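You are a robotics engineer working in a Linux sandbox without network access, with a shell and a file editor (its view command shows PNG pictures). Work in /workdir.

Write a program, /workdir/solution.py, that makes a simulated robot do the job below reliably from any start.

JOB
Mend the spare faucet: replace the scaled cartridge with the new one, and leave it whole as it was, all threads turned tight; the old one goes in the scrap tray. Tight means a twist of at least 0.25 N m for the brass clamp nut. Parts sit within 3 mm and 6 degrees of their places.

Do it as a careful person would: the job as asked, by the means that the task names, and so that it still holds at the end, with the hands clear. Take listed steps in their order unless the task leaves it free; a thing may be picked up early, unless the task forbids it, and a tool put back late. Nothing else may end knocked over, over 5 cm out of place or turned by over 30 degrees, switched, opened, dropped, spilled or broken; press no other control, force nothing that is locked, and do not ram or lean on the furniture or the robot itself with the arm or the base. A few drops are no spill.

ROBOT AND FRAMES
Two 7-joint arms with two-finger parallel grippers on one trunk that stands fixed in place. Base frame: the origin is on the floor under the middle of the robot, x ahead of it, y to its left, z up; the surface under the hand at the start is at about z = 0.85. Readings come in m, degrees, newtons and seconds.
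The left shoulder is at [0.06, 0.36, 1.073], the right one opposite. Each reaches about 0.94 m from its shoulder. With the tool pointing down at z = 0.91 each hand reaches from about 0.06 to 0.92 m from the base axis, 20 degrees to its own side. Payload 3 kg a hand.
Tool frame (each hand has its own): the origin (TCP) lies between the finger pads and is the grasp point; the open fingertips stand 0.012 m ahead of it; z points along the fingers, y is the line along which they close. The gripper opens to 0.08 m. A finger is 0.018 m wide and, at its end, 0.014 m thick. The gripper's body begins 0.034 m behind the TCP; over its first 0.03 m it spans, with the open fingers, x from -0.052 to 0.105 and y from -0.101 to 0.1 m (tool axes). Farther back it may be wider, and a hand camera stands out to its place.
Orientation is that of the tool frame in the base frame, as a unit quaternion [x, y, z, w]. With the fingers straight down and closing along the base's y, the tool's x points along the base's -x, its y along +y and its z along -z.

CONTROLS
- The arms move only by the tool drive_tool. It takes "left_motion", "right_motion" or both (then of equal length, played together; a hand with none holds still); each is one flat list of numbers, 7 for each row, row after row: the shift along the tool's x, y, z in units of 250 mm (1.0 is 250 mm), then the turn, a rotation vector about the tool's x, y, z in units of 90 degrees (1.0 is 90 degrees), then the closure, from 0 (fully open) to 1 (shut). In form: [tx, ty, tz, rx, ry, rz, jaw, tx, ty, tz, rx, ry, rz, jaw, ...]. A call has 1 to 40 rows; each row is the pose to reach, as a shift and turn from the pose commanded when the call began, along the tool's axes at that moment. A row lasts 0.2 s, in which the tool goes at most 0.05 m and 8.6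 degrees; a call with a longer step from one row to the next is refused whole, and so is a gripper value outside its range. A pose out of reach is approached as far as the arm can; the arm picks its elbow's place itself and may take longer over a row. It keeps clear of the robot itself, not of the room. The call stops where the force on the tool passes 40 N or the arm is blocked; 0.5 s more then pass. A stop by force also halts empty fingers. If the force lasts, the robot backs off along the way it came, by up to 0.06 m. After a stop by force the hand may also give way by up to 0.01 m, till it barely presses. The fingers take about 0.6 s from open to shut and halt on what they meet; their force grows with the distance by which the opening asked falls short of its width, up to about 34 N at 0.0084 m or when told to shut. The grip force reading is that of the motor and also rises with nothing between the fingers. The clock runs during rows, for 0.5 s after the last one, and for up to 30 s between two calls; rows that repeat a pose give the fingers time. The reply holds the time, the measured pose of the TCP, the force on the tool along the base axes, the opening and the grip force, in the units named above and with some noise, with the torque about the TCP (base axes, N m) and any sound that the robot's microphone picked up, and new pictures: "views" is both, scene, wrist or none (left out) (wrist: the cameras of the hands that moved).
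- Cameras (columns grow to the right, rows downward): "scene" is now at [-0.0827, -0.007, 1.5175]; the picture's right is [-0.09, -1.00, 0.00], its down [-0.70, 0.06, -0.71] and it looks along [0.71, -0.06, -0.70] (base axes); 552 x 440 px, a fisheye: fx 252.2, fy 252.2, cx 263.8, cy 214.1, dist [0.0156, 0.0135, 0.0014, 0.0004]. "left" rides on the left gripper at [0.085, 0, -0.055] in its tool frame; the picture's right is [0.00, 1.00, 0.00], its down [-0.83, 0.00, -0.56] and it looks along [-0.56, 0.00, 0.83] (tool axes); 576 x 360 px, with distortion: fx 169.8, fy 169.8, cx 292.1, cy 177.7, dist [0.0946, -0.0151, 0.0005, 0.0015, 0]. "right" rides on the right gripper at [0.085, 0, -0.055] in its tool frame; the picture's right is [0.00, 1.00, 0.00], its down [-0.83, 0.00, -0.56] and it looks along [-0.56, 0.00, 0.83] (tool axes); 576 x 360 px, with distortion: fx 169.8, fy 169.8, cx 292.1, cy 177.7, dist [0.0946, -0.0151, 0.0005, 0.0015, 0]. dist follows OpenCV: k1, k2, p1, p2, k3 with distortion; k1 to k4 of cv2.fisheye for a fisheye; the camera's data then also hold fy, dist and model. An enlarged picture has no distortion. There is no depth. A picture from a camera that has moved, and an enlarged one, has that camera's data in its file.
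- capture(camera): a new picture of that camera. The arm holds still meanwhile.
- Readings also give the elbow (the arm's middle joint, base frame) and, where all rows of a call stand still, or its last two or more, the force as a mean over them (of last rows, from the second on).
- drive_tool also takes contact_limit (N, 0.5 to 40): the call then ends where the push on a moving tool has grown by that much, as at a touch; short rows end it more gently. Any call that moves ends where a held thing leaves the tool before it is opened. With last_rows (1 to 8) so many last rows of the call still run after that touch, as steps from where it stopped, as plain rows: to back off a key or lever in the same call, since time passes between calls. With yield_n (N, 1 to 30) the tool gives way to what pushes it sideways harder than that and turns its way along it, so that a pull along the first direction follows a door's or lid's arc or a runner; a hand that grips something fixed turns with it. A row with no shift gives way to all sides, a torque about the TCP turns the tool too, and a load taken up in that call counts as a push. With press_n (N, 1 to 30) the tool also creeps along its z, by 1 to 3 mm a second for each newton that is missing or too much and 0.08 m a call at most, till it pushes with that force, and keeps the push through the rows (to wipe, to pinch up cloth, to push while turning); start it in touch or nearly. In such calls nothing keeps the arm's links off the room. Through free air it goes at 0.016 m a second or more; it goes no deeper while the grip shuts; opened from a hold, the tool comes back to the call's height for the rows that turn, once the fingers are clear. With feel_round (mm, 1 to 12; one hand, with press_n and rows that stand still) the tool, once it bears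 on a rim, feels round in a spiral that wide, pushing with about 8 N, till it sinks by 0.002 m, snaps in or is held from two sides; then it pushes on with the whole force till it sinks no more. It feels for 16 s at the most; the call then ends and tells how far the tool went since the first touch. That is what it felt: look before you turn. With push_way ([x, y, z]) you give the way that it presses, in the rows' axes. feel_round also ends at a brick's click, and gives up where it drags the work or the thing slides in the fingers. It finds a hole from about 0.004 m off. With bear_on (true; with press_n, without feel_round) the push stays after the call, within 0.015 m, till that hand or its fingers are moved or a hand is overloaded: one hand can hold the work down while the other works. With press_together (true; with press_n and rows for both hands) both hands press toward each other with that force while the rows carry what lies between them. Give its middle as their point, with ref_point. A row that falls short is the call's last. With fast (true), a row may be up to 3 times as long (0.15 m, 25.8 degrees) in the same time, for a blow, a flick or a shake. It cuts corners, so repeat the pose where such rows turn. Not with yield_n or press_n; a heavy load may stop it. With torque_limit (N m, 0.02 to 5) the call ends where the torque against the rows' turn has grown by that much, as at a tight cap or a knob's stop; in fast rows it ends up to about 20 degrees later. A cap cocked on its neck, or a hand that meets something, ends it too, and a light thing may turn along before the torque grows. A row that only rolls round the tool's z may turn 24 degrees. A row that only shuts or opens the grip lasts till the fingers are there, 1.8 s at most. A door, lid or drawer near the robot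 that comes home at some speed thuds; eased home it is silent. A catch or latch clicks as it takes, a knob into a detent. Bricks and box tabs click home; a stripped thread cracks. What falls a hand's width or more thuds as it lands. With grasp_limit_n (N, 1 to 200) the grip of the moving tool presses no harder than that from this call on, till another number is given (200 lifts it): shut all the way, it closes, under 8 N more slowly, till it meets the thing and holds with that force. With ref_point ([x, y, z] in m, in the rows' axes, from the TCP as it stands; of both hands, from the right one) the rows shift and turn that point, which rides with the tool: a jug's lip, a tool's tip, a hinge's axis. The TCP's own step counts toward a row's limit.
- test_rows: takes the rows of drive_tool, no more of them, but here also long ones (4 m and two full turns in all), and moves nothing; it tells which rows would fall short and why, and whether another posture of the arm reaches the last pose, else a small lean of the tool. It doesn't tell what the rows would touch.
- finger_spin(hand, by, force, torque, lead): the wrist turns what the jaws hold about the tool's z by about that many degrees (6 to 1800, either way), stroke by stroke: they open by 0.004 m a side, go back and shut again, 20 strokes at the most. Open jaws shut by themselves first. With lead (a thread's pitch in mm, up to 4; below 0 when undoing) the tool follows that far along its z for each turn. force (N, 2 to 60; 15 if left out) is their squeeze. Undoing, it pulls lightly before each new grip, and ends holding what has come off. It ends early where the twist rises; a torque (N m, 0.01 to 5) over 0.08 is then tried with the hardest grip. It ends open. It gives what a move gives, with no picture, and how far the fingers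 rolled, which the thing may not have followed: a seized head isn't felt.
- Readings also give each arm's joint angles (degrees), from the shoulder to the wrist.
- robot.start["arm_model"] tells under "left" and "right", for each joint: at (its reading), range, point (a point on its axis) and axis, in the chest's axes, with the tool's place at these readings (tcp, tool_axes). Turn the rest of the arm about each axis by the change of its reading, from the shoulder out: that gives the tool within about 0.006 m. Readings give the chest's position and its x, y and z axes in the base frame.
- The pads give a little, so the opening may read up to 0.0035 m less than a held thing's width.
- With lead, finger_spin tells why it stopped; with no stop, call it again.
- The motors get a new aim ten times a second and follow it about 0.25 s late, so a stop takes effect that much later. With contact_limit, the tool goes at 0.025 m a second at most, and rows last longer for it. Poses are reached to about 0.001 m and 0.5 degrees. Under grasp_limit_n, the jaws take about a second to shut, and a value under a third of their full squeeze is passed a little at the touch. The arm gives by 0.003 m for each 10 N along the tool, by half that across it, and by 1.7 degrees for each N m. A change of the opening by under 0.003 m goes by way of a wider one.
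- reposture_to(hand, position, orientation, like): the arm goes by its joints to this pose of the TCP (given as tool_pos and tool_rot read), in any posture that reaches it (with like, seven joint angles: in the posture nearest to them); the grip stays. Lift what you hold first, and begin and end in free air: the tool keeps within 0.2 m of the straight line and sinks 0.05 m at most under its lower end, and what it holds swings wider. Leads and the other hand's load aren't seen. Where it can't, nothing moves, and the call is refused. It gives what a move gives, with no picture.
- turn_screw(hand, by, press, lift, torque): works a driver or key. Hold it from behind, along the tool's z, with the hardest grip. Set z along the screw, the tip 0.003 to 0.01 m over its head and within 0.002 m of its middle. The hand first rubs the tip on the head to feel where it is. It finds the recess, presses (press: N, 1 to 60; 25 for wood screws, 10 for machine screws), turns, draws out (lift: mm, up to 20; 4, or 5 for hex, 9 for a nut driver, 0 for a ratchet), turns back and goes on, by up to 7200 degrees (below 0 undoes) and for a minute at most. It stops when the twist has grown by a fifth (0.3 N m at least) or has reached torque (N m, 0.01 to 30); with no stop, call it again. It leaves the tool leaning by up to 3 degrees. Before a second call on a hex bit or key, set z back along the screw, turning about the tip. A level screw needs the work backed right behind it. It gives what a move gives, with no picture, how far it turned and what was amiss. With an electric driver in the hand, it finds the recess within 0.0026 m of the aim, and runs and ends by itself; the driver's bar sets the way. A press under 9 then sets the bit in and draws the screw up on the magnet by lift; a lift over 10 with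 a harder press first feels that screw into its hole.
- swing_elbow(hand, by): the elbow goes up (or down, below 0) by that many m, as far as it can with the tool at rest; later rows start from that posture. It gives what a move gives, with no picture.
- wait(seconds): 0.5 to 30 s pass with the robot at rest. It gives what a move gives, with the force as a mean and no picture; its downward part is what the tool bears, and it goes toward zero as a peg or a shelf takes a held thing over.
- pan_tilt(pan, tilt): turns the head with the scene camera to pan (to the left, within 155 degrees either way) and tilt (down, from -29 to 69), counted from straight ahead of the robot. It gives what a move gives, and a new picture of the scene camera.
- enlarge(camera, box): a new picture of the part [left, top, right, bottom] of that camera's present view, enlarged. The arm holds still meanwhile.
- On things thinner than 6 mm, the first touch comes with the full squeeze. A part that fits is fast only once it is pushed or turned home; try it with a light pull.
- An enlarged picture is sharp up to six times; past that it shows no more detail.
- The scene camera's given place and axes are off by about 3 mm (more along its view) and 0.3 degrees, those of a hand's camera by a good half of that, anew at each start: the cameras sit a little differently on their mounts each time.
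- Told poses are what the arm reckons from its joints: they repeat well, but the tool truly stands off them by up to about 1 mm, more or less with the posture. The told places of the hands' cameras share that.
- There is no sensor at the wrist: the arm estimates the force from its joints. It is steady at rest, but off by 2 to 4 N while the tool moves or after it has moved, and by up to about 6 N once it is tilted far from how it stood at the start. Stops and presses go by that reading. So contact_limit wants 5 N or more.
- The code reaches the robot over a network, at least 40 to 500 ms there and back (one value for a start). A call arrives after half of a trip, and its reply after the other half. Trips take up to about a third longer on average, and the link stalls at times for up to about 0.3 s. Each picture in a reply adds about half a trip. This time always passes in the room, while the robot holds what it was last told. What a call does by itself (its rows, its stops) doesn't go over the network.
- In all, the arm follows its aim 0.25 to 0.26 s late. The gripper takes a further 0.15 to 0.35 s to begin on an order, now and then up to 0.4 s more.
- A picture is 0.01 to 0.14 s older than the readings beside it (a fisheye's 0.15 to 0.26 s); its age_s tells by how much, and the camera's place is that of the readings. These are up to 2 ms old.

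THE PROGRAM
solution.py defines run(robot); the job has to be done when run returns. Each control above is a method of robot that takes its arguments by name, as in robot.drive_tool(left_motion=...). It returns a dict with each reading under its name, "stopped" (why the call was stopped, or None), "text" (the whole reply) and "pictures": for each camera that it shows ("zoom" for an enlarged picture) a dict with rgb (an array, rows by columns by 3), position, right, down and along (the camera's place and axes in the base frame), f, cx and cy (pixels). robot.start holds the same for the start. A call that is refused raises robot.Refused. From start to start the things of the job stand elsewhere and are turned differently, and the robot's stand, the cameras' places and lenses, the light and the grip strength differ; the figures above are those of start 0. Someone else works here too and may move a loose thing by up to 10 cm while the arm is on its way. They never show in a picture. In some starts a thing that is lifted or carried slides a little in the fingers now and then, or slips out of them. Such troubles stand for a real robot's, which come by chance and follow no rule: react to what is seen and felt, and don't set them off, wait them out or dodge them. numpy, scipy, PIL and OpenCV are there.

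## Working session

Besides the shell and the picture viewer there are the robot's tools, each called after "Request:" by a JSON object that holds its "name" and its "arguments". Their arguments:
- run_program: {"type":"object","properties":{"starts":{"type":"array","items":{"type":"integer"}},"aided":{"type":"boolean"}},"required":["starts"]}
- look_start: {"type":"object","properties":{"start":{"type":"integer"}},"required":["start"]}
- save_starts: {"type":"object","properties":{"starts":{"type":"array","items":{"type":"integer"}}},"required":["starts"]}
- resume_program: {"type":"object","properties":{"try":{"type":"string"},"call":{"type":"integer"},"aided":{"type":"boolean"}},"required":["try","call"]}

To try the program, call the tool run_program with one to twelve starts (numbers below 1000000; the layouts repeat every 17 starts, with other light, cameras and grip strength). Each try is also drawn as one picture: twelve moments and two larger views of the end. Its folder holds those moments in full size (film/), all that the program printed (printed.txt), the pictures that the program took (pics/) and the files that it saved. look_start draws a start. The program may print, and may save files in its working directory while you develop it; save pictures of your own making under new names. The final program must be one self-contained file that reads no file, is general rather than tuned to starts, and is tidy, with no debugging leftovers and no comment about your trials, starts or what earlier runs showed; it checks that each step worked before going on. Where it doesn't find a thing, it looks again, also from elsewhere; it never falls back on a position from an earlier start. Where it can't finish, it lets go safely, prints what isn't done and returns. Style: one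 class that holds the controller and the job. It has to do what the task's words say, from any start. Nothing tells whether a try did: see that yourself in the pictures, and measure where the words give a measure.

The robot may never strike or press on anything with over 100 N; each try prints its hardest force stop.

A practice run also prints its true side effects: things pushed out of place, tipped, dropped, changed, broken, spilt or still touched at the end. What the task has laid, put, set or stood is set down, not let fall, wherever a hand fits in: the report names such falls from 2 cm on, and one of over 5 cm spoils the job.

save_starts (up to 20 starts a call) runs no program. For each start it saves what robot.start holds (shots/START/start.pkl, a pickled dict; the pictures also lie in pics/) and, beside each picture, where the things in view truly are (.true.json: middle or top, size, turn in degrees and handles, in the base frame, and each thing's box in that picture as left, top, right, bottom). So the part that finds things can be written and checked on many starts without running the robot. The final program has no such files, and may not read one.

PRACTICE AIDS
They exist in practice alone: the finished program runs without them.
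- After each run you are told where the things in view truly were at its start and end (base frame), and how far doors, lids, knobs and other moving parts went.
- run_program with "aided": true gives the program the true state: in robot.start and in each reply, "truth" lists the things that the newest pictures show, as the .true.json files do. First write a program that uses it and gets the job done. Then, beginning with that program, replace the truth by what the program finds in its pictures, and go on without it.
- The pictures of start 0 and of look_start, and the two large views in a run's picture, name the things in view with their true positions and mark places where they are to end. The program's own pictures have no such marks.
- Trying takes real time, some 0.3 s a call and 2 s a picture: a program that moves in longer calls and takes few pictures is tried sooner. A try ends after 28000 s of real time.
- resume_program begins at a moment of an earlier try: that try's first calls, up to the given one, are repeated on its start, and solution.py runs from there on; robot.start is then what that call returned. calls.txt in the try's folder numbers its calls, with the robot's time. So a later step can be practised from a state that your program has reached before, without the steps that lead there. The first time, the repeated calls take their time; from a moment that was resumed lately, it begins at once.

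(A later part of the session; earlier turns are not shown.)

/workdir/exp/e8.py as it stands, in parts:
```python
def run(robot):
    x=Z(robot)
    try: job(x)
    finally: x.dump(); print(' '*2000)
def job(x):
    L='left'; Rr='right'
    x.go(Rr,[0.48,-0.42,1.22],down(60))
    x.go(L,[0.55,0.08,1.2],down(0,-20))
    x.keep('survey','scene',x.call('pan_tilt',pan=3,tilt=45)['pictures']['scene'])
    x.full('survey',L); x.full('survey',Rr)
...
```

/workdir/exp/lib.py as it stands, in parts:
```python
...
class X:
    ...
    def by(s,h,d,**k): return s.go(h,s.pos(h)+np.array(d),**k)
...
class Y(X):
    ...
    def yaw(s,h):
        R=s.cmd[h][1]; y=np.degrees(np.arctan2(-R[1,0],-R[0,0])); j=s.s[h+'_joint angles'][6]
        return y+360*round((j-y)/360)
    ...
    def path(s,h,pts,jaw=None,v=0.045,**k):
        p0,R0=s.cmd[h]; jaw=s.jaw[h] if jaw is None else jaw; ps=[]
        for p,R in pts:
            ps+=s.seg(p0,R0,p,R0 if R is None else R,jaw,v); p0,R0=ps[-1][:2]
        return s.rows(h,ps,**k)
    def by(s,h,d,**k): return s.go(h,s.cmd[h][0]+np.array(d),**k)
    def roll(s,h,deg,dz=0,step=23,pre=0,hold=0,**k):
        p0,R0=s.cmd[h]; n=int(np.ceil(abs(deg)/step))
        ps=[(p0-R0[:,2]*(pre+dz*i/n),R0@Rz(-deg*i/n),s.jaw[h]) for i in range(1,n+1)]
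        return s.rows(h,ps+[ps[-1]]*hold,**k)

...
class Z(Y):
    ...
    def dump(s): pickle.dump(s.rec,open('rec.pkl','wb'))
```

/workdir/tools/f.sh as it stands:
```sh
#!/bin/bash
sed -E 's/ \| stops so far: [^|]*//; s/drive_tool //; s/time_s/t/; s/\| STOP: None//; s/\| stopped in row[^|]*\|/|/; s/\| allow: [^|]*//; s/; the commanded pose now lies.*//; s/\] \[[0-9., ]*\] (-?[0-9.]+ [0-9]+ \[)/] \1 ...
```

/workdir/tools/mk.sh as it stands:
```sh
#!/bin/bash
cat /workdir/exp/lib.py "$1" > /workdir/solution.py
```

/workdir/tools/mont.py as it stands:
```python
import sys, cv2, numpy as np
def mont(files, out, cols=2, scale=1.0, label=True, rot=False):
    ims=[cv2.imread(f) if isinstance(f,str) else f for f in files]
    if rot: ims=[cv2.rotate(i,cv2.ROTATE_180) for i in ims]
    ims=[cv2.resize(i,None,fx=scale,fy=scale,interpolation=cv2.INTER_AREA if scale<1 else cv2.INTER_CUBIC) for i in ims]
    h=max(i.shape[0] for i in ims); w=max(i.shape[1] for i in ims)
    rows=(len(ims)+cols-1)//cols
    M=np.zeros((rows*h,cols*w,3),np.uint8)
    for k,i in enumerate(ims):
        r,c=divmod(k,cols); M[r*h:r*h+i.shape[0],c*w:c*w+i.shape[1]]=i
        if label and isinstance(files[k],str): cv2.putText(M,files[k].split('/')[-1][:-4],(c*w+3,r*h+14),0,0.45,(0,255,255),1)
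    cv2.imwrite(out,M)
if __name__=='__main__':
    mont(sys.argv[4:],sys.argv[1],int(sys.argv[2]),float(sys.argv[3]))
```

Request:
{"name": "run_program", "arguments": {"starts": [0,1,7,9,10,11,12,21], "aided": true}}

```text
start 0: the program crashed; ended at 20 s after 21 calls; force stops 0; side effects: none; picture: runs/012_start0/film.png
truly, at the start (base frame, m): faucet body middle [0.704, 0.053, 0.907], turned -93.0 degrees; cartridge middle [0.46, 0.06, 0.862], turned -74.0 degrees; chrome cover middle [0.706, 0.09, 0.975], turned -93.0 degrees; faucet lever middle [0.704, 0.059, 1.009], turned -93.0 degrees; spare scrap top [0.77, -0.24, 0.854], turned -90.0 degrees; spares pad middle [0.536, 0.127, 0.853], turned -75.0 degrees; side plate middle [0.575, -0.28, 0.86], turned -90.0 degrees
truly, at the end (base frame, m): faucet body middle [0.704, 0.053, 0.907], turned -93.0 degrees; cartridge middle [0.46, 0.06, 0.862], turned -74.0 degrees; chrome cover middle [0.706, 0.09, 0.975], turned -93.0 degrees; faucet lever middle [0.704, 0.059, 1.009], turned -93.0 degrees; spare scrap top [0.77, -0.24, 0.854], turned -90.0 degrees; spares pad middle [0.536, 0.127, 0.853], turned -75.0 degrees; faucet leaflet middle [0.992, -0.037, 0.983], turned -100.0 degrees; scrap tray middle [0.77, -0.24, 0.865], turned -90.0 degrees; side plate middle [0.575, -0.28, 0.86], turned -90.0 degrees
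                                                                                                                                                                                                                                                                                                                                                                                                                                                                                                                                                                                                                                                                                                                                                                                                                                                                                                                                                                                                                                                                                                                                                                                                                                                                                                                
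Traceback (most recent call last):
  File "solution.py", line 135, in run
    try: job(x)
         ~~~^^^
  File "solution.py", line 172, in job
    views('lever',1.005,1.075,True); off('lever',1.012,0.06,0.87)
    ~~~~~^^^^^^^^^^^^^^^^^^^^^^^^^^
  File "solution.py", line 152, in views
    x.roll(L,yw-x.yaw(L),dz=dz,hold=1); x.shot(label,L,A(zc),0.04)
    ~~~~~~^^^^^^^^^^^^^^^^^^^^^^^^^^^^
  File "solution.py", line 110, in roll
    return s.rows(h,ps+[ps[-1]]*hold,**k)
           ~~~~~~^^^^^^^^^^^^^^^^^^^^^^^^
  File "solution.py", line 82, in rows
    o=s.call('drive_tool',show=h if show else None,**{h+'_motion':[float(x) for x in rows]},**k)
  File "solution.py", line 31, in call
    o=s.take(getattr(s.r,name)(**k))
             ~~~~~~~~~~~~~~~~~^^^^^
Refused: row 1 steps farther than a row can; nothing moved

start 1: the program crashed; ended at 24 s after 21 calls; force stops 0; side effects: none; picture: runs/012_start1/film.png
truly, at the start (base frame, m): faucet body middle [0.749, 0.098, 0.907], turned -72.0 degrees; cartridge middle [0.524, -0.013, 0.88], turned 89.0 degrees; chrome cover middle [0.737, 0.133, 0.975], turned -72.0 degrees; faucet lever middle [0.747, 0.103, 1.009], turned -72.0 degrees; spare scrap top [0.77, -0.24, 0.854], turned -90.0 degrees; side plate middle [0.575, -0.28, 0.86], turned -90.0 degrees; scrap tray middle [0.77, -0.24, 0.865], turned -90.0 degrees; spares pad middle [0.54, 0.13, 0.853], turned -90.0 degrees; faucet leaflet middle [0.988, -0.123, 0.983], turned -96.0 degrees
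truly, at the end (base frame, m): faucet body middle [0.749, 0.098, 0.907], turned -72.0 degrees; cartridge middle [0.524, -0.013, 0.88], turned 89.0 degrees; chrome cover middle [0.737, 0.133, 0.975], turned -72.0 degrees; faucet lever middle [0.747, 0.103, 1.009], turned -72.0 degrees; spare scrap top [0.77, -0.24, 0.854], turned -90.0 degrees; spares pad middle [0.54, 0.13, 0.853], turned -90.0 degrees; faucet leaflet middle [0.988, -0.123, 0.983], turned -96.0 degrees; side plate middle [0.575, -0.28, 0.86], turned -90.0 degrees; scrap tray middle [0.77, -0.24, 0.865], turned -90.0 degrees
                                                                                                                                                                                                                                                                                                                                                                                                                                                                                                                                                                                                                                                                                                                                                                                                                                                                                                                                                                                                                                                                                                                                                                                                                                                                                                                
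Traceback (most recent call last):
  File "solution.py", line 135, in run
    try: job(x)
         ~~~^^^
  File "solution.py", line 172, in job
    views('lever',1.005,1.075,True); off('lever',1.012,0.06,0.87)
    ~~~~~^^^^^^^^^^^^^^^^^^^^^^^^^^
  File "solution.py", line 152, in views
    x.roll(L,yw-x.yaw(L),dz=dz,hold=1); x.shot(label,L,A(zc),0.04)
    ~~~~~~^^^^^^^^^^^^^^^^^^^^^^^^^^^^
  File "solution.py", line 110, in roll
    return s.rows(h,ps+[ps[-1]]*hold,**k)
           ~~~~~~^^^^^^^^^^^^^^^^^^^^^^^^
  File "solution.py", line 82, in rows
    o=s.call('drive_tool',show=h if show else None,**{h+'_motion':[float(x) for x in rows]},**k)
  File "solution.py", line 31, in call
    o=s.take(getattr(s.r,name)(**k))
             ~~~~~~~~~~~~~~~~~^^^^^
Refused: row 1 steps farther than a row can; nothing moved

start 7: the program crashed; ended at 20 s after 21 calls; force stops 0; side effects: none; picture: runs/012_start7/film.png
truly, at the start (base frame, m): faucet body middle [0.623, 0.135, 0.907], turned -107.0 degrees; cartridge middle [0.385, 0.148, 0.886], turned -13.0 degrees; chrome cover middle [0.634, 0.17, 0.975], turned -107.0 degrees; faucet lever middle [0.625, 0.14, 1.009], turned -107.0 degrees; spare scrap top [0.67, -0.14, 0.854], turned -90.0 degrees; scrap tray middle [0.67, -0.14, 0.865], turned -90.0 degrees; spares pad middle [0.436, 0.151, 0.853], turned -84.0 degrees; faucet leaflet middle [0.868, 0.037, 0.983], turned -83.0 degrees; side plate middle [0.475, -0.18, 0.86], turned -90.0 degrees
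truly, at the end (base frame, m): faucet body middle [0.623, 0.135, 0.907], turned -107.0 degrees; cartridge middle [0.385, 0.148, 0.886], turned -13.0 degrees; chrome cover middle [0.634, 0.17, 0.975], turned -107.0 degrees; faucet lever middle [0.625, 0.14, 1.009], turned -107.0 degrees; spare scrap top [0.67, -0.14, 0.854], turned -90.0 degrees; spares pad middle [0.436, 0.151, 0.853], turned -84.0 degrees; faucet leaflet middle [0.868, 0.037, 0.983], turned -83.0 degrees; dish rack middle [0.59, -0.58, 0.913], turned -90.0 degrees; scrap tray middle [0.67, -0.14, 0.865], turned -90.0 degrees; side plate middle [0.475, -0.18, 0.86], turned -90.0 degrees
                                                                                                                                                                                                                                                                                                                                                                                                                                                                                                                                                                                                                                                                                                                                                                                                                                                                                                                                                                                                                                                                                                                                                                                                                                                                                                                
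Traceback (most recent call last):
  File "solution.py", line 135, in run
    try: job(x)
         ~~~^^^
  File "solution.py", line 172, in job
    views('lever',1.005,1.075,True); off('lever',1.012,0.06,0.87)
    ~~~~~^^^^^^^^^^^^^^^^^^^^^^^^^^
  File "solution.py", line 152, in views
    x.roll(L,yw-x.yaw(L),dz=dz,hold=1); x.shot(label,L,A(zc),0.04)
    ~~~~~~^^^^^^^^^^^^^^^^^^^^^^^^^^^^
  File "solution.py", line 110, in roll
    return s.rows(h,ps+[ps[-1]]*hold,**k)
           ~~~~~~^^^^^^^^^^^^^^^^^^^^^^^^
  File "solution.py", line 82, in rows
    o=s.call('drive_tool',show=h if show else None,**{h+'_motion':[float(x) for x in rows]},**k)
  File "solution.py", line 31, in call
    o=s.take(getattr(s.r,name)(**k))
             ~~~~~~~~~~~~~~~~~^^^^^
Refused: row 1 steps farther than a row can; nothing moved

start 9: the program crashed; ended at 23 s after 21 calls; force stops 0; side effects: none; picture: runs/012_start9/film.png
truly, at the start (base frame, m): faucet body middle [0.594, 0.049, 0.907], turned -115.0 degrees; cartridge middle [0.318, 0.189, 0.886], turned 43.0 degrees; chrome cover middle [0.61, 0.082, 0.975], turned -115.0 degrees; faucet lever middle [0.596, 0.054, 1.009], turned -115.0 degrees; spare scrap top [0.62, -0.19, 0.854], turned -90.0 degrees; scrap tray middle [0.62, -0.19, 0.865], turned -90.0 degrees; side plate middle [0.425, -0.23, 0.86], turned -90.0 degrees; faucet leaflet middle [0.834, -0.087, 0.983], turned -86.0 degrees; spares pad middle [0.368, 0.186, 0.853], turned -88.0 degrees
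truly, at the end (base frame, m): faucet body middle [0.594, 0.049, 0.907], turned -115.0 degrees; cartridge middle [0.318, 0.189, 0.886], turned 43.0 degrees; chrome cover middle [0.61, 0.082, 0.975], turned -115.0 degrees; faucet lever middle [0.596, 0.054, 1.009], turned -115.0 degrees; spare scrap top [0.62, -0.19, 0.854], turned -90.0 degrees; faucet leaflet middle [0.834, -0.087, 0.983], turned -86.0 degrees; spares pad middle [0.368, 0.186, 0.853], turned -88.0 degrees; scrap tray middle [0.62, -0.19, 0.865], turned -90.0 degrees; dish rack middle [0.54, -0.63, 0.913], turned -90.0 degrees; side plate middle [0.425, -0.23, 0.86], turned -90.0 degrees
                                                                                                                                                                                                                                                                                                                                                                                                                                                                                                                                                                                                                                                                                                                                                                                                                                                                                                                                                                                                                                                                                                                                                                                                                                                                                                                
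Traceback (most recent call last):
  File "solution.py", line 135, in run
    try: job(x)
         ~~~^^^
  File "solution.py", line 172, in job
    views('lever',1.005,1.075,True); off('lever',1.012,0.06,0.87)
    ~~~~~^^^^^^^^^^^^^^^^^^^^^^^^^^
  File "solution.py", line 152, in views
    x.roll(L,yw-x.yaw(L),dz=dz,hold=1); x.shot(label,L,A(zc),0.04)
    ~~~~~~^^^^^^^^^^^^^^^^^^^^^^^^^^^^
  File "solution.py", line 110, in roll
    return s.rows(h,ps+[ps[-1]]*hold,**k)
           ~~~~~~^^^^^^^^^^^^^^^^^^^^^^^^
  File "solution.py", line 82, in rows
    o=s.call('drive_tool',show=h if show else None,**{h+'_motion':[float(x) for x in rows]},**k)
  File "solution.py", line 31, in call
    o=s.take(getattr(s.r,name)(**k))
             ~~~~~~~~~~~~~~~~~^^^^^
Refused: row 1 steps farther than a row can; nothing moved

start 10: the program crashed; ended at 16 s after 21 calls; force stops 0; side effects: none; picture: runs/012_start10/film.png
truly, at the start (base frame, m): faucet body middle [0.738, -0.005, 0.907], turned -63.0 degrees; cartridge middle [0.623, 0.22, 0.88], turned 57.0 degrees; chrome cover middle [0.721, 0.027, 0.975], turned -63.0 degrees; faucet lever middle [0.735, -0.001, 1.009], turned -63.0 degrees; spare scrap top [0.77, -0.24, 0.854], turned -90.0 degrees; side plate middle [0.575, -0.28, 0.86], turned -90.0 degrees; spares pad middle [0.54, 0.13, 0.853], turned -90.0 degrees
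truly, at the end (base frame, m): faucet body middle [0.738, -0.005, 0.907], turned -63.0 degrees; cartridge middle [0.623, 0.22, 0.88], turned 57.0 degrees; chrome cover middle [0.721, 0.027, 0.975], turned -63.0 degrees; faucet lever middle [0.735, -0.001, 1.009], turned -63.0 degrees; spare scrap top [0.77, -0.24, 0.854], turned -90.0 degrees; spares pad middle [0.54, 0.13, 0.853], turned -90.0 degrees; faucet leaflet middle [1.005, -0.08, 0.983], turned -85.0 degrees; scrap tray middle [0.77, -0.24, 0.865], turned -90.0 degrees; side plate middle [0.575, -0.28, 0.86], turned -90.0 degrees
                                                                                                                                                                                                                                                                                                                                                                                                                                                                                                                                                                                                                                                                                                                                                                                                                                                                                                                                                                                                                                                                                                                                                                                                                                                                                                                
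Traceback (most recent call last):
  File "solution.py", line 135, in run
    try: job(x)
         ~~~^^^
  File "solution.py", line 172, in job
    views('lever',1.005,1.075,True); off('lever',1.012,0.06,0.87)
    ~~~~~^^^^^^^^^^^^^^^^^^^^^^^^^^
  File "solution.py", line 152, in views
    x.roll(L,yw-x.yaw(L),dz=dz,hold=1); x.shot(label,L,A(zc),0.04)
    ~~~~~~^^^^^^^^^^^^^^^^^^^^^^^^^^^^
  File "solution.py", line 110, in roll
    return s.rows(h,ps+[ps[-1]]*hold,**k)
           ~~~~~~^^^^^^^^^^^^^^^^^^^^^^^^
  File "solution.py", line 82, in rows
    o=s.call('drive_tool',show=h if show else None,**{h+'_motion':[float(x) for x in rows]},**k)
  File "solution.py", line 31, in call
    o=s.take(getattr(s.r,name)(**k))
             ~~~~~~~~~~~~~~~~~^^^^^
Refused: row 1 steps farther than a row can; nothing moved

start 11: the program crashed; ended at 28 s after 21 calls; force stops 0; side effects: none; picture: runs/012_start11/film.png
truly, at the start (base frame, m): faucet body middle [0.771, 0.221, 0.907], turned -84.0 degrees; cartridge middle [0.528, 0.361, 0.88], turned -80.0 degrees; chrome cover middle [0.767, 0.257, 0.975], turned -84.0 degrees; faucet lever middle [0.77, 0.226, 1.009], turned -84.0 degrees; spare scrap top [0.82, -0.09, 0.854], turned -90.0 degrees; side plate middle [0.625, -0.13, 0.86], turned -90.0 degrees; scrap tray middle [0.82, -0.09, 0.865], turned -90.0 degrees
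truly, at the end (base frame, m): faucet body middle [0.771, 0.221, 0.907], turned -84.0 degrees; cartridge middle [0.528, 0.361, 0.88], turned -80.0 degrees; chrome cover middle [0.767, 0.257, 0.975], turned -84.0 degrees; faucet lever middle [0.77, 0.226, 1.009], turned -84.0 degrees; spare scrap top [0.82, -0.09, 0.854], turned -90.0 degrees; spares pad middle [0.59, 0.28, 0.853], turned -90.0 degrees; faucet leaflet middle [1.051, 0.175, 0.983], turned -90.0 degrees; scrap tray middle [0.82, -0.09, 0.865], turned -90.0 degrees; dish rack middle [0.74, -0.53, 0.913], turned -90.0 degrees
                                                                                                                                                                                                                                                                                                                                                                                                                                                                                                                                                                                                                                                                                                                                                                                                                                                                                                                                                                                                                                                                                                                                                                                                                                                                                                                
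Traceback (most recent call last):
  File "solution.py", line 135, in run
    try: job(x)
         ~~~^^^
  File "solution.py", line 172, in job
    views('lever',1.005,1.075,True); off('lever',1.012,0.06,0.87)
    ~~~~~^^^^^^^^^^^^^^^^^^^^^^^^^^
  File "solution.py", line 152, in views
    x.roll(L,yw-x.yaw(L),dz=dz,hold=1); x.shot(label,L,A(zc),0.04)
    ~~~~~~^^^^^^^^^^^^^^^^^^^^^^^^^^^^
  File "solution.py", line 110, in roll
    return s.rows(h,ps+[ps[-1]]*hold,**k)
           ~~~~~~^^^^^^^^^^^^^^^^^^^^^^^^
  File "solution.py", line 82, in rows
    o=s.call('drive_tool',show=h if show else None,**{h+'_motion':[float(x) for x in rows]},**k)
  File "solution.py", line 31, in call
    o=s.take(getattr(s.r,name)(**k))
             ~~~~~~~~~~~~~~~~~^^^^^
Refused: row 1 steps farther than a row can; nothing moved

start 12: the program crashed; ended at 16 s after 21 calls; force stops 0; side effects: none; picture: runs/012_start12/film.png
truly, at the start (base frame, m): faucet body middle [0.567, 0.167, 0.907], turned -91.0 degrees; cartridge middle [0.426, 0.197, 0.886], turned -169.0 degrees; chrome cover middle [0.568, 0.203, 0.975], turned -91.0 degrees; faucet lever middle [0.568, 0.172, 1.009], turned -91.0 degrees; spare scrap top [0.62, -0.09, 0.854], turned -90.0 degrees; scrap tray middle [0.62, -0.09, 0.865], turned -90.0 degrees; side plate middle [0.425, -0.13, 0.86], turned -90.0 degrees; faucet leaflet middle [0.851, 0.076, 0.983], turned -85.0 degrees; spares pad middle [0.387, 0.169, 0.853], turned -77.0 degrees
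truly, at the end (base frame, m): faucet body middle [0.567, 0.167, 0.907], turned -91.0 degrees; cartridge middle [0.426, 0.197, 0.886], turned -169.0 degrees; chrome cover middle [0.568, 0.203, 0.975], turned -91.0 degrees; faucet lever middle [0.568, 0.172, 1.009], turned -91.0 degrees; spare scrap top [0.62, -0.09, 0.854], turned -90.0 degrees; spares pad middle [0.387, 0.169, 0.853], turned -77.0 degrees; faucet leaflet middle [0.851, 0.076, 0.983], turned -85.0 degrees; dish rack middle [0.54, -0.53, 0.913], turned -90.0 degrees; scrap tray middle [0.62, -0.09, 0.865], turned -90.0 degrees; side plate middle [0.425, -0.13, 0.86], turned -90.0 degrees
                                                                                                                                                                                                                                                                                                                                                                                                                                                                                                                                                                                                                                                                                                                                                                                                                                                                                                                                                                                                                                                                                                                                                                                                                                                                                                                
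Traceback (most recent call last):
  File "solution.py", line 135, in run
    try: job(x)
         ~~~^^^
  File "solution.py", line 172, in job
    views('lever',1.005,1.075,True); off('lever',1.012,0.06,0.87)
    ~~~~~^^^^^^^^^^^^^^^^^^^^^^^^^^
  File "solution.py", line 152, in views
    x.roll(L,yw-x.yaw(L),dz=dz,hold=1); x.shot(label,L,A(zc),0.04)
    ~~~~~~^^^^^^^^^^^^^^^^^^^^^^^^^^^^
  File "solution.py", line 110, in roll
    return s.rows(h,ps+[ps[-1]]*hold,**k)
           ~~~~~~^^^^^^^^^^^^^^^^^^^^^^^^
  File "solution.py", line 82, in rows
    o=s.call('drive_tool',show=h if show else None,**{h+'_motion':[float(x) for x in rows]},**k)
  File "solution.py", line 31, in call
    o=s.take(getattr(s.r,name)(**k))
             ~~~~~~~~~~~~~~~~~^^^^^
Refused: row 1 steps farther than a row can; nothing moved

start 21: the program crashed; ended at 22 s after 21 calls; force stops 0; side effects: none; picture: runs/012_start21/film.png
truly, at the start (base frame, m): faucet body middle [0.667, 0.113, 0.907], turned -91.0 degrees; cartridge middle [0.56, 0.058, 0.88], turned 89.0 degrees; chrome cover middle [0.668, 0.15, 0.975], turned -91.0 degrees; faucet lever middle [0.667, 0.118, 1.009], turned -91.0 degrees; spare scrap top [0.72, -0.14, 0.854], turned -90.0 degrees; side plate middle [0.525, -0.18, 0.86], turned -90.0 degrees; spares pad middle [0.49, 0.23, 0.853], turned -90.0 degrees; scrap tray middle [0.72, -0.14, 0.865], turned -90.0 degrees
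truly, at the end (base frame, m): faucet body middle [0.667, 0.113, 0.907], turned -91.0 degrees; cartridge middle [0.56, 0.058, 0.88], turned 89.0 degrees; chrome cover middle [0.668, 0.15, 0.975], turned -91.0 degrees; faucet lever middle [0.667, 0.118, 1.009], turned -91.0 degrees; spare scrap top [0.72, -0.14, 0.854], turned -90.0 degrees; faucet leaflet middle [0.911, 0.088, 0.983], turned -90.0 degrees; spares pad middle [0.49, 0.23, 0.853], turned -90.0 degrees; scrap tray middle [0.72, -0.14, 0.865], turned -90.0 degrees; dish rack middle [0.64, -0.58, 0.913], turned -90.0 degrees; side plate middle [0.525, -0.18, 0.86], turned -90.0 degrees
                                                                                                                                                                                                                                                                                                                                                                                                                                                                                                                                                                                                                                                                                                                                                                                                                                                                                                                                                                                                                                                                                                                                                                                                                                                                                                                
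Traceback (most recent call last):
  File "solution.py", line 135, in run
    try: job(x)
         ~~~^^^
  File "solution.py", line 172, in job
    views('lever',1.005,1.075,True); off('lever',1.012,0.06,0.87)
    ~~~~~^^^^^^^^^^^^^^^^^^^^^^^^^^
  File "solution.py", line 152, in views
    x.roll(L,yw-x.yaw(L),dz=dz,hold=1); x.shot(label,L,A(zc),0.04)
    ~~~~~~^^^^^^^^^^^^^^^^^^^^^^^^^^^^
  File "solution.py", line 110, in roll
    return s.rows(h,ps+[ps[-1]]*hold,**k)
           ~~~~~~^^^^^^^^^^^^^^^^^^^^^^^^
  File "solution.py", line 82, in rows
    o=s.call('drive_tool',show=h if show else None,**{h+'_motion':[float(x) for x in rows]},**k)
  File "solution.py", line 31, in call
    o=s.take(getattr(s.r,name)(**k))
             ~~~~~~~~~~~~~~~~~^^^^^
Refused: row 1 steps farther than a row can; nothing moved
```

```bash
cd /workdir; for d in runs/012_*; do echo $d $(ls $d | tr '\n' ' '); tools/f.sh $d/printed.txt 400 | grep -v "changed by as much" | grep -E "stopped|short|Error"; grep -o "g: [0-9.]*" $d/printed.txt | head -1; done
```

```text
runs/012_start0 calls.txt film film.png pics printed.txt rec.pkl solution.py
runs/012_start1 calls.txt film film.png pics printed.txt rec.pkl solution.py
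runs/012_start10 calls.txt film film.png pics printed.txt rec.pkl solution.py
runs/012_start11 calls.txt film film.png pics printed.txt rec.pkl solution.py
runs/012_start12 calls.txt film film.png pics printed.txt rec.pkl solution.py
runs/012_start21 calls.txt film film.png pics printed.txt rec.pkl solution.py
runs/012_start7 calls.txt film film.png pics printed.txt rec.pkl solution.py
runs/012_start9 calls.txt film film.png pics printed.txt rec.pkl solution.py
```

```bash
cd /workdir
python3 - <<'E'
s=open('exp/lib.py').read()
s+='''
def run(robot):
    import contextlib, traceback
    x=Z(robot)
    with open('log.txt','w') as f, contextlib.redirect_stdout(f):
        try: job(x)
        except Exception: print(traceback.format_exc())
    x.dump()
'''
open('exp/lib.py','w').write(s)
s=open('exp/e8.py').read()
s=s[s.index('def job'):]
s=s.replace("x.roll(L,yw-x.yaw(L),dz=dz,hold=1);","x.roll(L,yw-x.yaw(L)); x.by(L,[0,0,dz],hold=1);")
open('exp/e8.py','w').write(s)
E
tools/mk.sh exp/e8.py; rm -rf runs/012_*
```

```text
(no output)
```

Request:
{"name": "run_program", "arguments": {"starts": [0,1,7,9,10,11,12,21], "aided": true}}

```text
start 0: the program ran to its end; ended at 200 s after 141 calls; force stops 0; side effects: none; picture: runs/013_start0/film.png
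truly, at the start (base frame, m): faucet body middle [0.704, 0.053, 0.907], turned -93.0 degrees; cartridge middle [0.46, 0.06, 0.862], turned -74.0 degrees; chrome cover middle [0.706, 0.09, 0.975], turned -93.0 degrees; faucet lever middle [0.704, 0.059, 1.009], turned -93.0 degrees; spare scrap top [0.77, -0.24, 0.854], turned -90.0 degrees; spares pad middle [0.536, 0.127, 0.853], turned -75.0 degrees; side plate middle [0.575, -0.28, 0.86], turned -90.0 degrees
truly, at the end (base frame, m): faucet body middle [0.704, 0.054, 0.907], turned -93.0 degrees; cartridge middle [0.46, 0.06, 0.862], turned -74.0 degrees; brass clamp nut middle [0.59, -0.09, 0.864], turned 172.0 degrees; chrome cover middle [0.479, -0.02, 0.867], turned 80.0 degrees; faucet lever middle [0.517, 0.109, 0.872], turned -139.0 degrees; scaled cartridge middle [0.48, -0.11, 0.88], turned -90.0 degrees; spare scrap top [0.77, -0.24, 0.854], turned -90.0 degrees; spares pad middle [0.536, 0.127, 0.853], turned -75.0 degrees; faucet leaflet middle [0.992, -0.037, 0.983], turned -100.0 degrees; scrap tray middle [0.77, -0.24, 0.865], turned -90.0 degrees; side plate middle [0.575, -0.28, 0.86], turned -90.0 degrees

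start 1: the program ran to its end; ended at 223 s after 141 calls; force stops 0; side effects: none; picture: runs/013_start1/film.png
truly, at the start (base frame, m): faucet body middle [0.749, 0.098, 0.907], turned -72.0 degrees; cartridge middle [0.524, -0.013, 0.88], turned 89.0 degrees; chrome cover middle [0.737, 0.133, 0.975], turned -72.0 degrees; faucet lever middle [0.747, 0.103, 1.009], turned -72.0 degrees; spare scrap top [0.77, -0.24, 0.854], turned -90.0 degrees; side plate middle [0.575, -0.28, 0.86], turned -90.0 degrees; scrap tray middle [0.77, -0.24, 0.865], turned -90.0 degrees; spares pad middle [0.54, 0.13, 0.853], turned -90.0 degrees; faucet leaflet middle [0.988, -0.123, 0.983], turned -96.0 degrees
truly, at the end (base frame, m): faucet body middle [0.749, 0.098, 0.907], turned -72.0 degrees; cartridge middle [0.524, -0.013, 0.88], turned 89.0 degrees; brass clamp nut middle [0.48, -0.111, 0.864], turned -10.0 degrees; chrome cover middle [0.59, -0.089, 0.867], turned 80.0 degrees; faucet lever middle [0.54, 0.098, 0.872], turned -90.0 degrees; scaled cartridge middle [0.471, 0.26, 0.88], turned -90.0 degrees; spare scrap top [0.77, -0.24, 0.854], turned -90.0 degrees; spares pad middle [0.54, 0.13, 0.853], turned -90.0 degrees; faucet leaflet middle [0.988, -0.123, 0.983], turned -96.0 degrees; side plate middle [0.575, -0.28, 0.86], turned -90.0 degrees; scrap tray middle [0.77, -0.24, 0.865], turned -90.0 degrees

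start 7: the program ran to its end; ended at 178 s after 141 calls; force stops 1, the hardest at 40 N; side effects: none; picture: runs/013_start7/film.png
truly, at the start (base frame, m): faucet body middle [0.623, 0.135, 0.907], turned -107.0 degrees; cartridge middle [0.385, 0.148, 0.886], turned -13.0 degrees; chrome cover middle [0.634, 0.17, 0.975], turned -107.0 degrees; faucet lever middle [0.625, 0.14, 1.009], turned -107.0 degrees; spare scrap top [0.67, -0.14, 0.854], turned -90.0 degrees; scrap tray middle [0.67, -0.14, 0.865], turned -90.0 degrees; spares pad middle [0.436, 0.151, 0.853], turned -84.0 degrees; faucet leaflet middle [0.868, 0.037, 0.983], turned -83.0 degrees; side plate middle [0.475, -0.18, 0.86], turned -90.0 degrees
truly, at the end (base frame, m): faucet body middle [0.623, 0.135, 0.907], turned -107.0 degrees; cartridge middle [0.385, 0.148, 0.886], turned -13.0 degrees; brass clamp nut middle [0.613, 0.003, 0.864], turned 149.0 degrees; chrome cover middle [0.49, 0.014, 0.867], turned -90.0 degrees; faucet lever middle [0.423, 0.204, 0.866], turned -124.0 degrees; scaled cartridge middle [0.38, -0.011, 0.88], turned -90.0 degrees; spare scrap top [0.67, -0.14, 0.854], turned -90.0 degrees; spares pad middle [0.436, 0.151, 0.853], turned -84.0 degrees; faucet leaflet middle [0.868, 0.037, 0.983], turned -83.0 degrees; dish rack middle [0.59, -0.58, 0.913], turned -90.0 degrees; scrap tray middle [0.67, -0.14, 0.865], turned -90.0 degrees; side plate middle [0.475, -0.18, 0.86], turned -90.0 degrees

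start 9: the program ran to its end; ended at 208 s after 141 calls; force stops 2, the hardest at 40 N; side effects: spare nut on the floor; picture: runs/013_start9/film.png
truly, at the start (base frame, m): faucet body middle [0.594, 0.049, 0.907], turned -115.0 degrees; cartridge middle [0.318, 0.189, 0.886], turned 43.0 degrees; chrome cover middle [0.61, 0.082, 0.975], turned -115.0 degrees; faucet lever middle [0.596, 0.054, 1.009], turned -115.0 degrees; spare scrap top [0.62, -0.19, 0.854], turned -90.0 degrees; scrap tray middle [0.62, -0.19, 0.865], turned -90.0 degrees; side plate middle [0.425, -0.23, 0.86], turned -90.0 degrees; faucet leaflet middle [0.834, -0.087, 0.983], turned -86.0 degrees; spares pad middle [0.368, 0.186, 0.853], turned -88.0 degrees
truly, at the end (base frame, m): faucet body middle [0.595, 0.048, 0.907], turned -115.0 degrees; cartridge middle [0.318, 0.189, 0.886], turned 43.0 degrees; chrome cover middle [0.44, -0.04, 0.867], turned -90.0 degrees; faucet lever middle [0.331, -0.006, 0.861], turned -91.0 degrees; scaled cartridge middle [0.328, -0.099, 0.863], turned -2.0 degrees; spare scrap top [0.62, -0.19, 0.854], turned -90.0 degrees; faucet leaflet middle [0.834, -0.087, 0.983], turned -86.0 degrees; spares pad middle [0.368, 0.186, 0.853], turned -88.0 degrees; scrap tray middle [0.62, -0.19, 0.865], turned -90.0 degrees; dish rack middle [0.54, -0.63, 0.913], turned -90.0 degrees; side plate middle [0.425, -0.23, 0.86], turned -90.0 degrees

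start 10: the program ran to its end; ended at 166 s after 141 calls; force stops 0; side effects: none; picture: runs/013_start10/film.png
truly, at the start (base frame, m): faucet body middle [0.738, -0.005, 0.907], turned -63.0 degrees; cartridge middle [0.623, 0.22, 0.88], turned 57.0 degrees; chrome cover middle [0.721, 0.027, 0.975], turned -63.0 degrees; faucet lever middle [0.735, -0.001, 1.009], turned -63.0 degrees; spare scrap top [0.77, -0.24, 0.854], turned -90.0 degrees; side plate middle [0.575, -0.28, 0.86], turned -90.0 degrees; spares pad middle [0.54, 0.13, 0.853], turned -90.0 degrees
truly, at the end (base frame, m): faucet body middle [0.737, -0.006, 0.907], turned -63.0 degrees; cartridge middle [0.623, 0.22, 0.88], turned 57.0 degrees; brass clamp nut middle [0.59, -0.092, 0.864], turned -158.0 degrees; chrome cover middle [0.48, -0.019, 0.867], turned -90.0 degrees; faucet lever middle [0.668, -0.076, 0.861], turned 128.0 degrees; scaled cartridge middle [0.48, -0.111, 0.88], turned -90.0 degrees; spare scrap top [0.77, -0.24, 0.854], turned -90.0 degrees; spares pad middle [0.541, 0.129, 0.853], turned -90.0 degrees; faucet leaflet middle [1.005, -0.08, 0.983], turned -85.0 degrees; scrap tray middle [0.77, -0.24, 0.865], turned -90.0 degrees; side plate middle [0.575, -0.28, 0.86], turned -90.0 degrees

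start 11: the program ran to its end; ended at 239 s after 141 calls; force stops 0; side effects: none; picture: runs/013_start11/film.png
truly, at the start (base frame, m): faucet body middle [0.771, 0.221, 0.907], turned -84.0 degrees; cartridge middle [0.528, 0.361, 0.88], turned -80.0 degrees; chrome cover middle [0.767, 0.257, 0.975], turned -84.0 degrees; faucet lever middle [0.77, 0.226, 1.009], turned -84.0 degrees; spare scrap top [0.82, -0.09, 0.854], turned -90.0 degrees; side plate middle [0.625, -0.13, 0.86], turned -90.0 degrees; scrap tray middle [0.82, -0.09, 0.865], turned -90.0 degrees
truly, at the end (base frame, m): faucet body middle [0.771, 0.221, 0.907], turned -85.0 degrees; cartridge middle [0.528, 0.361, 0.88], turned -80.0 degrees; brass clamp nut middle [0.641, 0.06, 0.864], turned -178.0 degrees; chrome cover middle [0.53, 0.13, 0.867], turned -91.0 degrees; faucet lever middle [0.596, 0.312, 0.872], turned 80.0 degrees; scaled cartridge middle [0.531, 0.041, 0.88], turned -91.0 degrees; spare scrap top [0.82, -0.09, 0.854], turned -90.0 degrees; spares pad middle [0.59, 0.28, 0.853], turned -90.0 degrees; faucet leaflet middle [1.051, 0.175, 0.983], turned -90.0 degrees; scrap tray middle [0.82, -0.09, 0.865], turned -90.0 degrees; dish rack middle [0.74, -0.53, 0.913], turned -90.0 degrees

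start 12: the program ran to its end; ended at 165 s after 141 calls; force stops 0; side effects: none; picture: runs/013_start12/film.png
truly, at the start (base frame, m): faucet body middle [0.567, 0.167, 0.907], turned -91.0 degrees; cartridge middle [0.426, 0.197, 0.886], turned -169.0 degrees; chrome cover middle [0.568, 0.203, 0.975], turned -91.0 degrees; faucet lever middle [0.568, 0.172, 1.009], turned -91.0 degrees; spare scrap top [0.62, -0.09, 0.854], turned -90.0 degrees; scrap tray middle [0.62, -0.09, 0.865], turned -90.0 degrees; side plate middle [0.425, -0.13, 0.86], turned -90.0 degrees; faucet leaflet middle [0.851, 0.076, 0.983], turned -85.0 degrees; spares pad middle [0.387, 0.169, 0.853], turned -77.0 degrees
truly, at the end (base frame, m): faucet body middle [0.567, 0.168, 0.907], turned -91.0 degrees; cartridge middle [0.426, 0.196, 0.886], turned -169.0 degrees; brass clamp nut middle [0.44, 0.06, 0.864], turned -15.0 degrees; chrome cover middle [0.327, 0.129, 0.872], turned 35.0 degrees; faucet lever middle [0.401, 0.253, 0.866], turned -67.0 degrees; scaled cartridge middle [0.573, 0.001, 0.876], turned -91.0 degrees; spare scrap top [0.62, -0.09, 0.854], turned -90.0 degrees; spares pad middle [0.387, 0.169, 0.853], turned -77.0 degrees; faucet leaflet middle [0.851, 0.076, 0.983], turned -85.0 degrees; dish rack middle [0.54, -0.53, 0.913], turned -90.0 degrees; scrap tray middle [0.62, -0.09, 0.865], turned -90.0 degrees; side plate middle [0.425, -0.13, 0.86], turned -90.0 degrees

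start 21: the program ran to its end; ended at 204 s after 141 calls; force stops 1, the hardest at 40 N; side effects: none; picture: runs/013_start21/film.png
truly, at the start (base frame, m): faucet body middle [0.667, 0.113, 0.907], turned -91.0 degrees; cartridge middle [0.56, 0.058, 0.88], turned 89.0 degrees; chrome cover middle [0.668, 0.15, 0.975], turned -91.0 degrees; faucet lever middle [0.667, 0.118, 1.009], turned -91.0 degrees; spare scrap top [0.72, -0.14, 0.854], turned -90.0 degrees; side plate middle [0.525, -0.18, 0.86], turned -90.0 degrees; spares pad middle [0.49, 0.23, 0.853], turned -90.0 degrees; scrap tray middle [0.72, -0.14, 0.865], turned -90.0 degrees
truly, at the end (base frame, m): faucet body middle [0.667, 0.113, 0.907], turned -91.0 degrees; cartridge middle [0.56, 0.058, 0.88], turned 89.0 degrees; brass clamp nut middle [0.655, -0.029, 0.864], turned 48.0 degrees; chrome cover middle [0.43, 0.081, 0.867], turned -9.0 degrees; faucet lever middle [0.491, 0.198, 0.872], turned -90.0 degrees; scaled cartridge middle [0.43, -0.01, 0.88], turned -90.0 degrees; spare scrap top [0.721, -0.145, 0.854], turned -89.0 degrees; faucet leaflet middle [0.911, 0.088, 0.983], turned -90.0 degrees; spares pad middle [0.49, 0.23, 0.853], turned -90.0 degrees; scrap tray middle [0.721, -0.145, 0.865], turned -89.0 degrees; dish rack middle [0.64, -0.58, 0.913], turned -90.0 degrees; side plate middle [0.525, -0.18, 0.86], turned -90.0 degrees
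```

```bash
cd /workdir; ls runs; for d in runs/013_*; do echo $d $(grep -o "g: [0-9.]*" $d/log.txt | head -1); tools/f.sh $d/log.txt 300 | grep -v "changed by as much" | grep -E "stopped|short|Error"; done
```

```text
002_start0
004_start14
005_start14
006_start14
007_start14
008_start14
009_start14
010_start14
010_start3
010_start6
011_start14
011_start3
011_start6
013_start0
013_start1
013_start10
013_start11
013_start12
013_start21
013_start7
013_start9
runs/013_start0 g: 33.2
runs/013_start1 g: 27.7
runs/013_start10 g: 35.5
[33] stopped: stopped in row 2 (left hand): the held thing left the tool; the commanded pose is now the 
runs/013_start11 g: 38.8
runs/013_start12 g: 35.1
runs/013_start21 g: 42.7
[98] stopped: stopped in row 4 (left hand): the force on the tool passed its limit at 40 N (the readings
runs/013_start7 g: 33.0
[66] short by [-0.0003 -0.0038  0.0026] ['chest axes: [[1.0, 0.0, 0.0], [0.0, 1.0, 0.0], [0.0, 0.0, 1.0]]', 'head pan, tilt: [2.9, 44.9]']
[98] stopped: stopped in row 4 (left hand): the force on the tool passed its limit at 40 N (the readings
runs/013_start9 g: 31.1
[59] stopped: stopped in row 4 (left hand): the force on the tool passed its limit at 40 N (the readings
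[98] stopped: stopped in row 4 (left hand): the force on the tool passed its limit at 40 N (the readings
```

```bash
cd /workdir
cat > tools/data.py <<'E'
import pickle,glob,numpy as np,cv2,sys
sys.path.insert(0,'/workdir/tools')
from mont import mont
def load(run): return pickle.load(open(f'/workdir/runs/{run}/rec.pkl','rb'))
def bgr(p): return np.ascontiguousarray(p['rgb'][:,:,::-1])
E
python3 - <<'E'
import sys; sys.path.insert(0,'tools')
from data import *
ims=[]
for s in (9,21):
    r=load(f'013_start{s}')
    ims+=[bgr(a['pic']) for a in r if a['label'].startswith('survey')]+[bgr([a for a in r if a['label']=='lever_wide'][0]['pic'])]
    print([(a['label'],a['cam'],a['pic']['f']) for a in r][:10])
mont(ims,'v/a.png',3,0.85)
E
```

```text
[('survey', 'scene', 252.2), ('survey', 'left', 169.8), ('survey', 'right', 169.8), ('surveyz', 'scene', 472.8), ('surveyz', 'left', 271.3), ('new', 'left', 922.8), ('new', 'left', 922.8), ('lever', 'left', 680.3), ('lever_full', 'left', 169.8), ('lever_wide', 'left', 332.0)]
[('survey', 'scene', 252.2), ('survey', 'left', 169.8), ('survey', 'right', 169.8), ('surveyz', 'scene', 475.8), ('surveyz', 'left', 271.3), ('new', 'left', 940.2), ('new', 'left', 940.2), ('lever', 'left', 673.0), ('lever_full', 'left', 169.8), ('lever_wide', 'left', 332.0)]
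```

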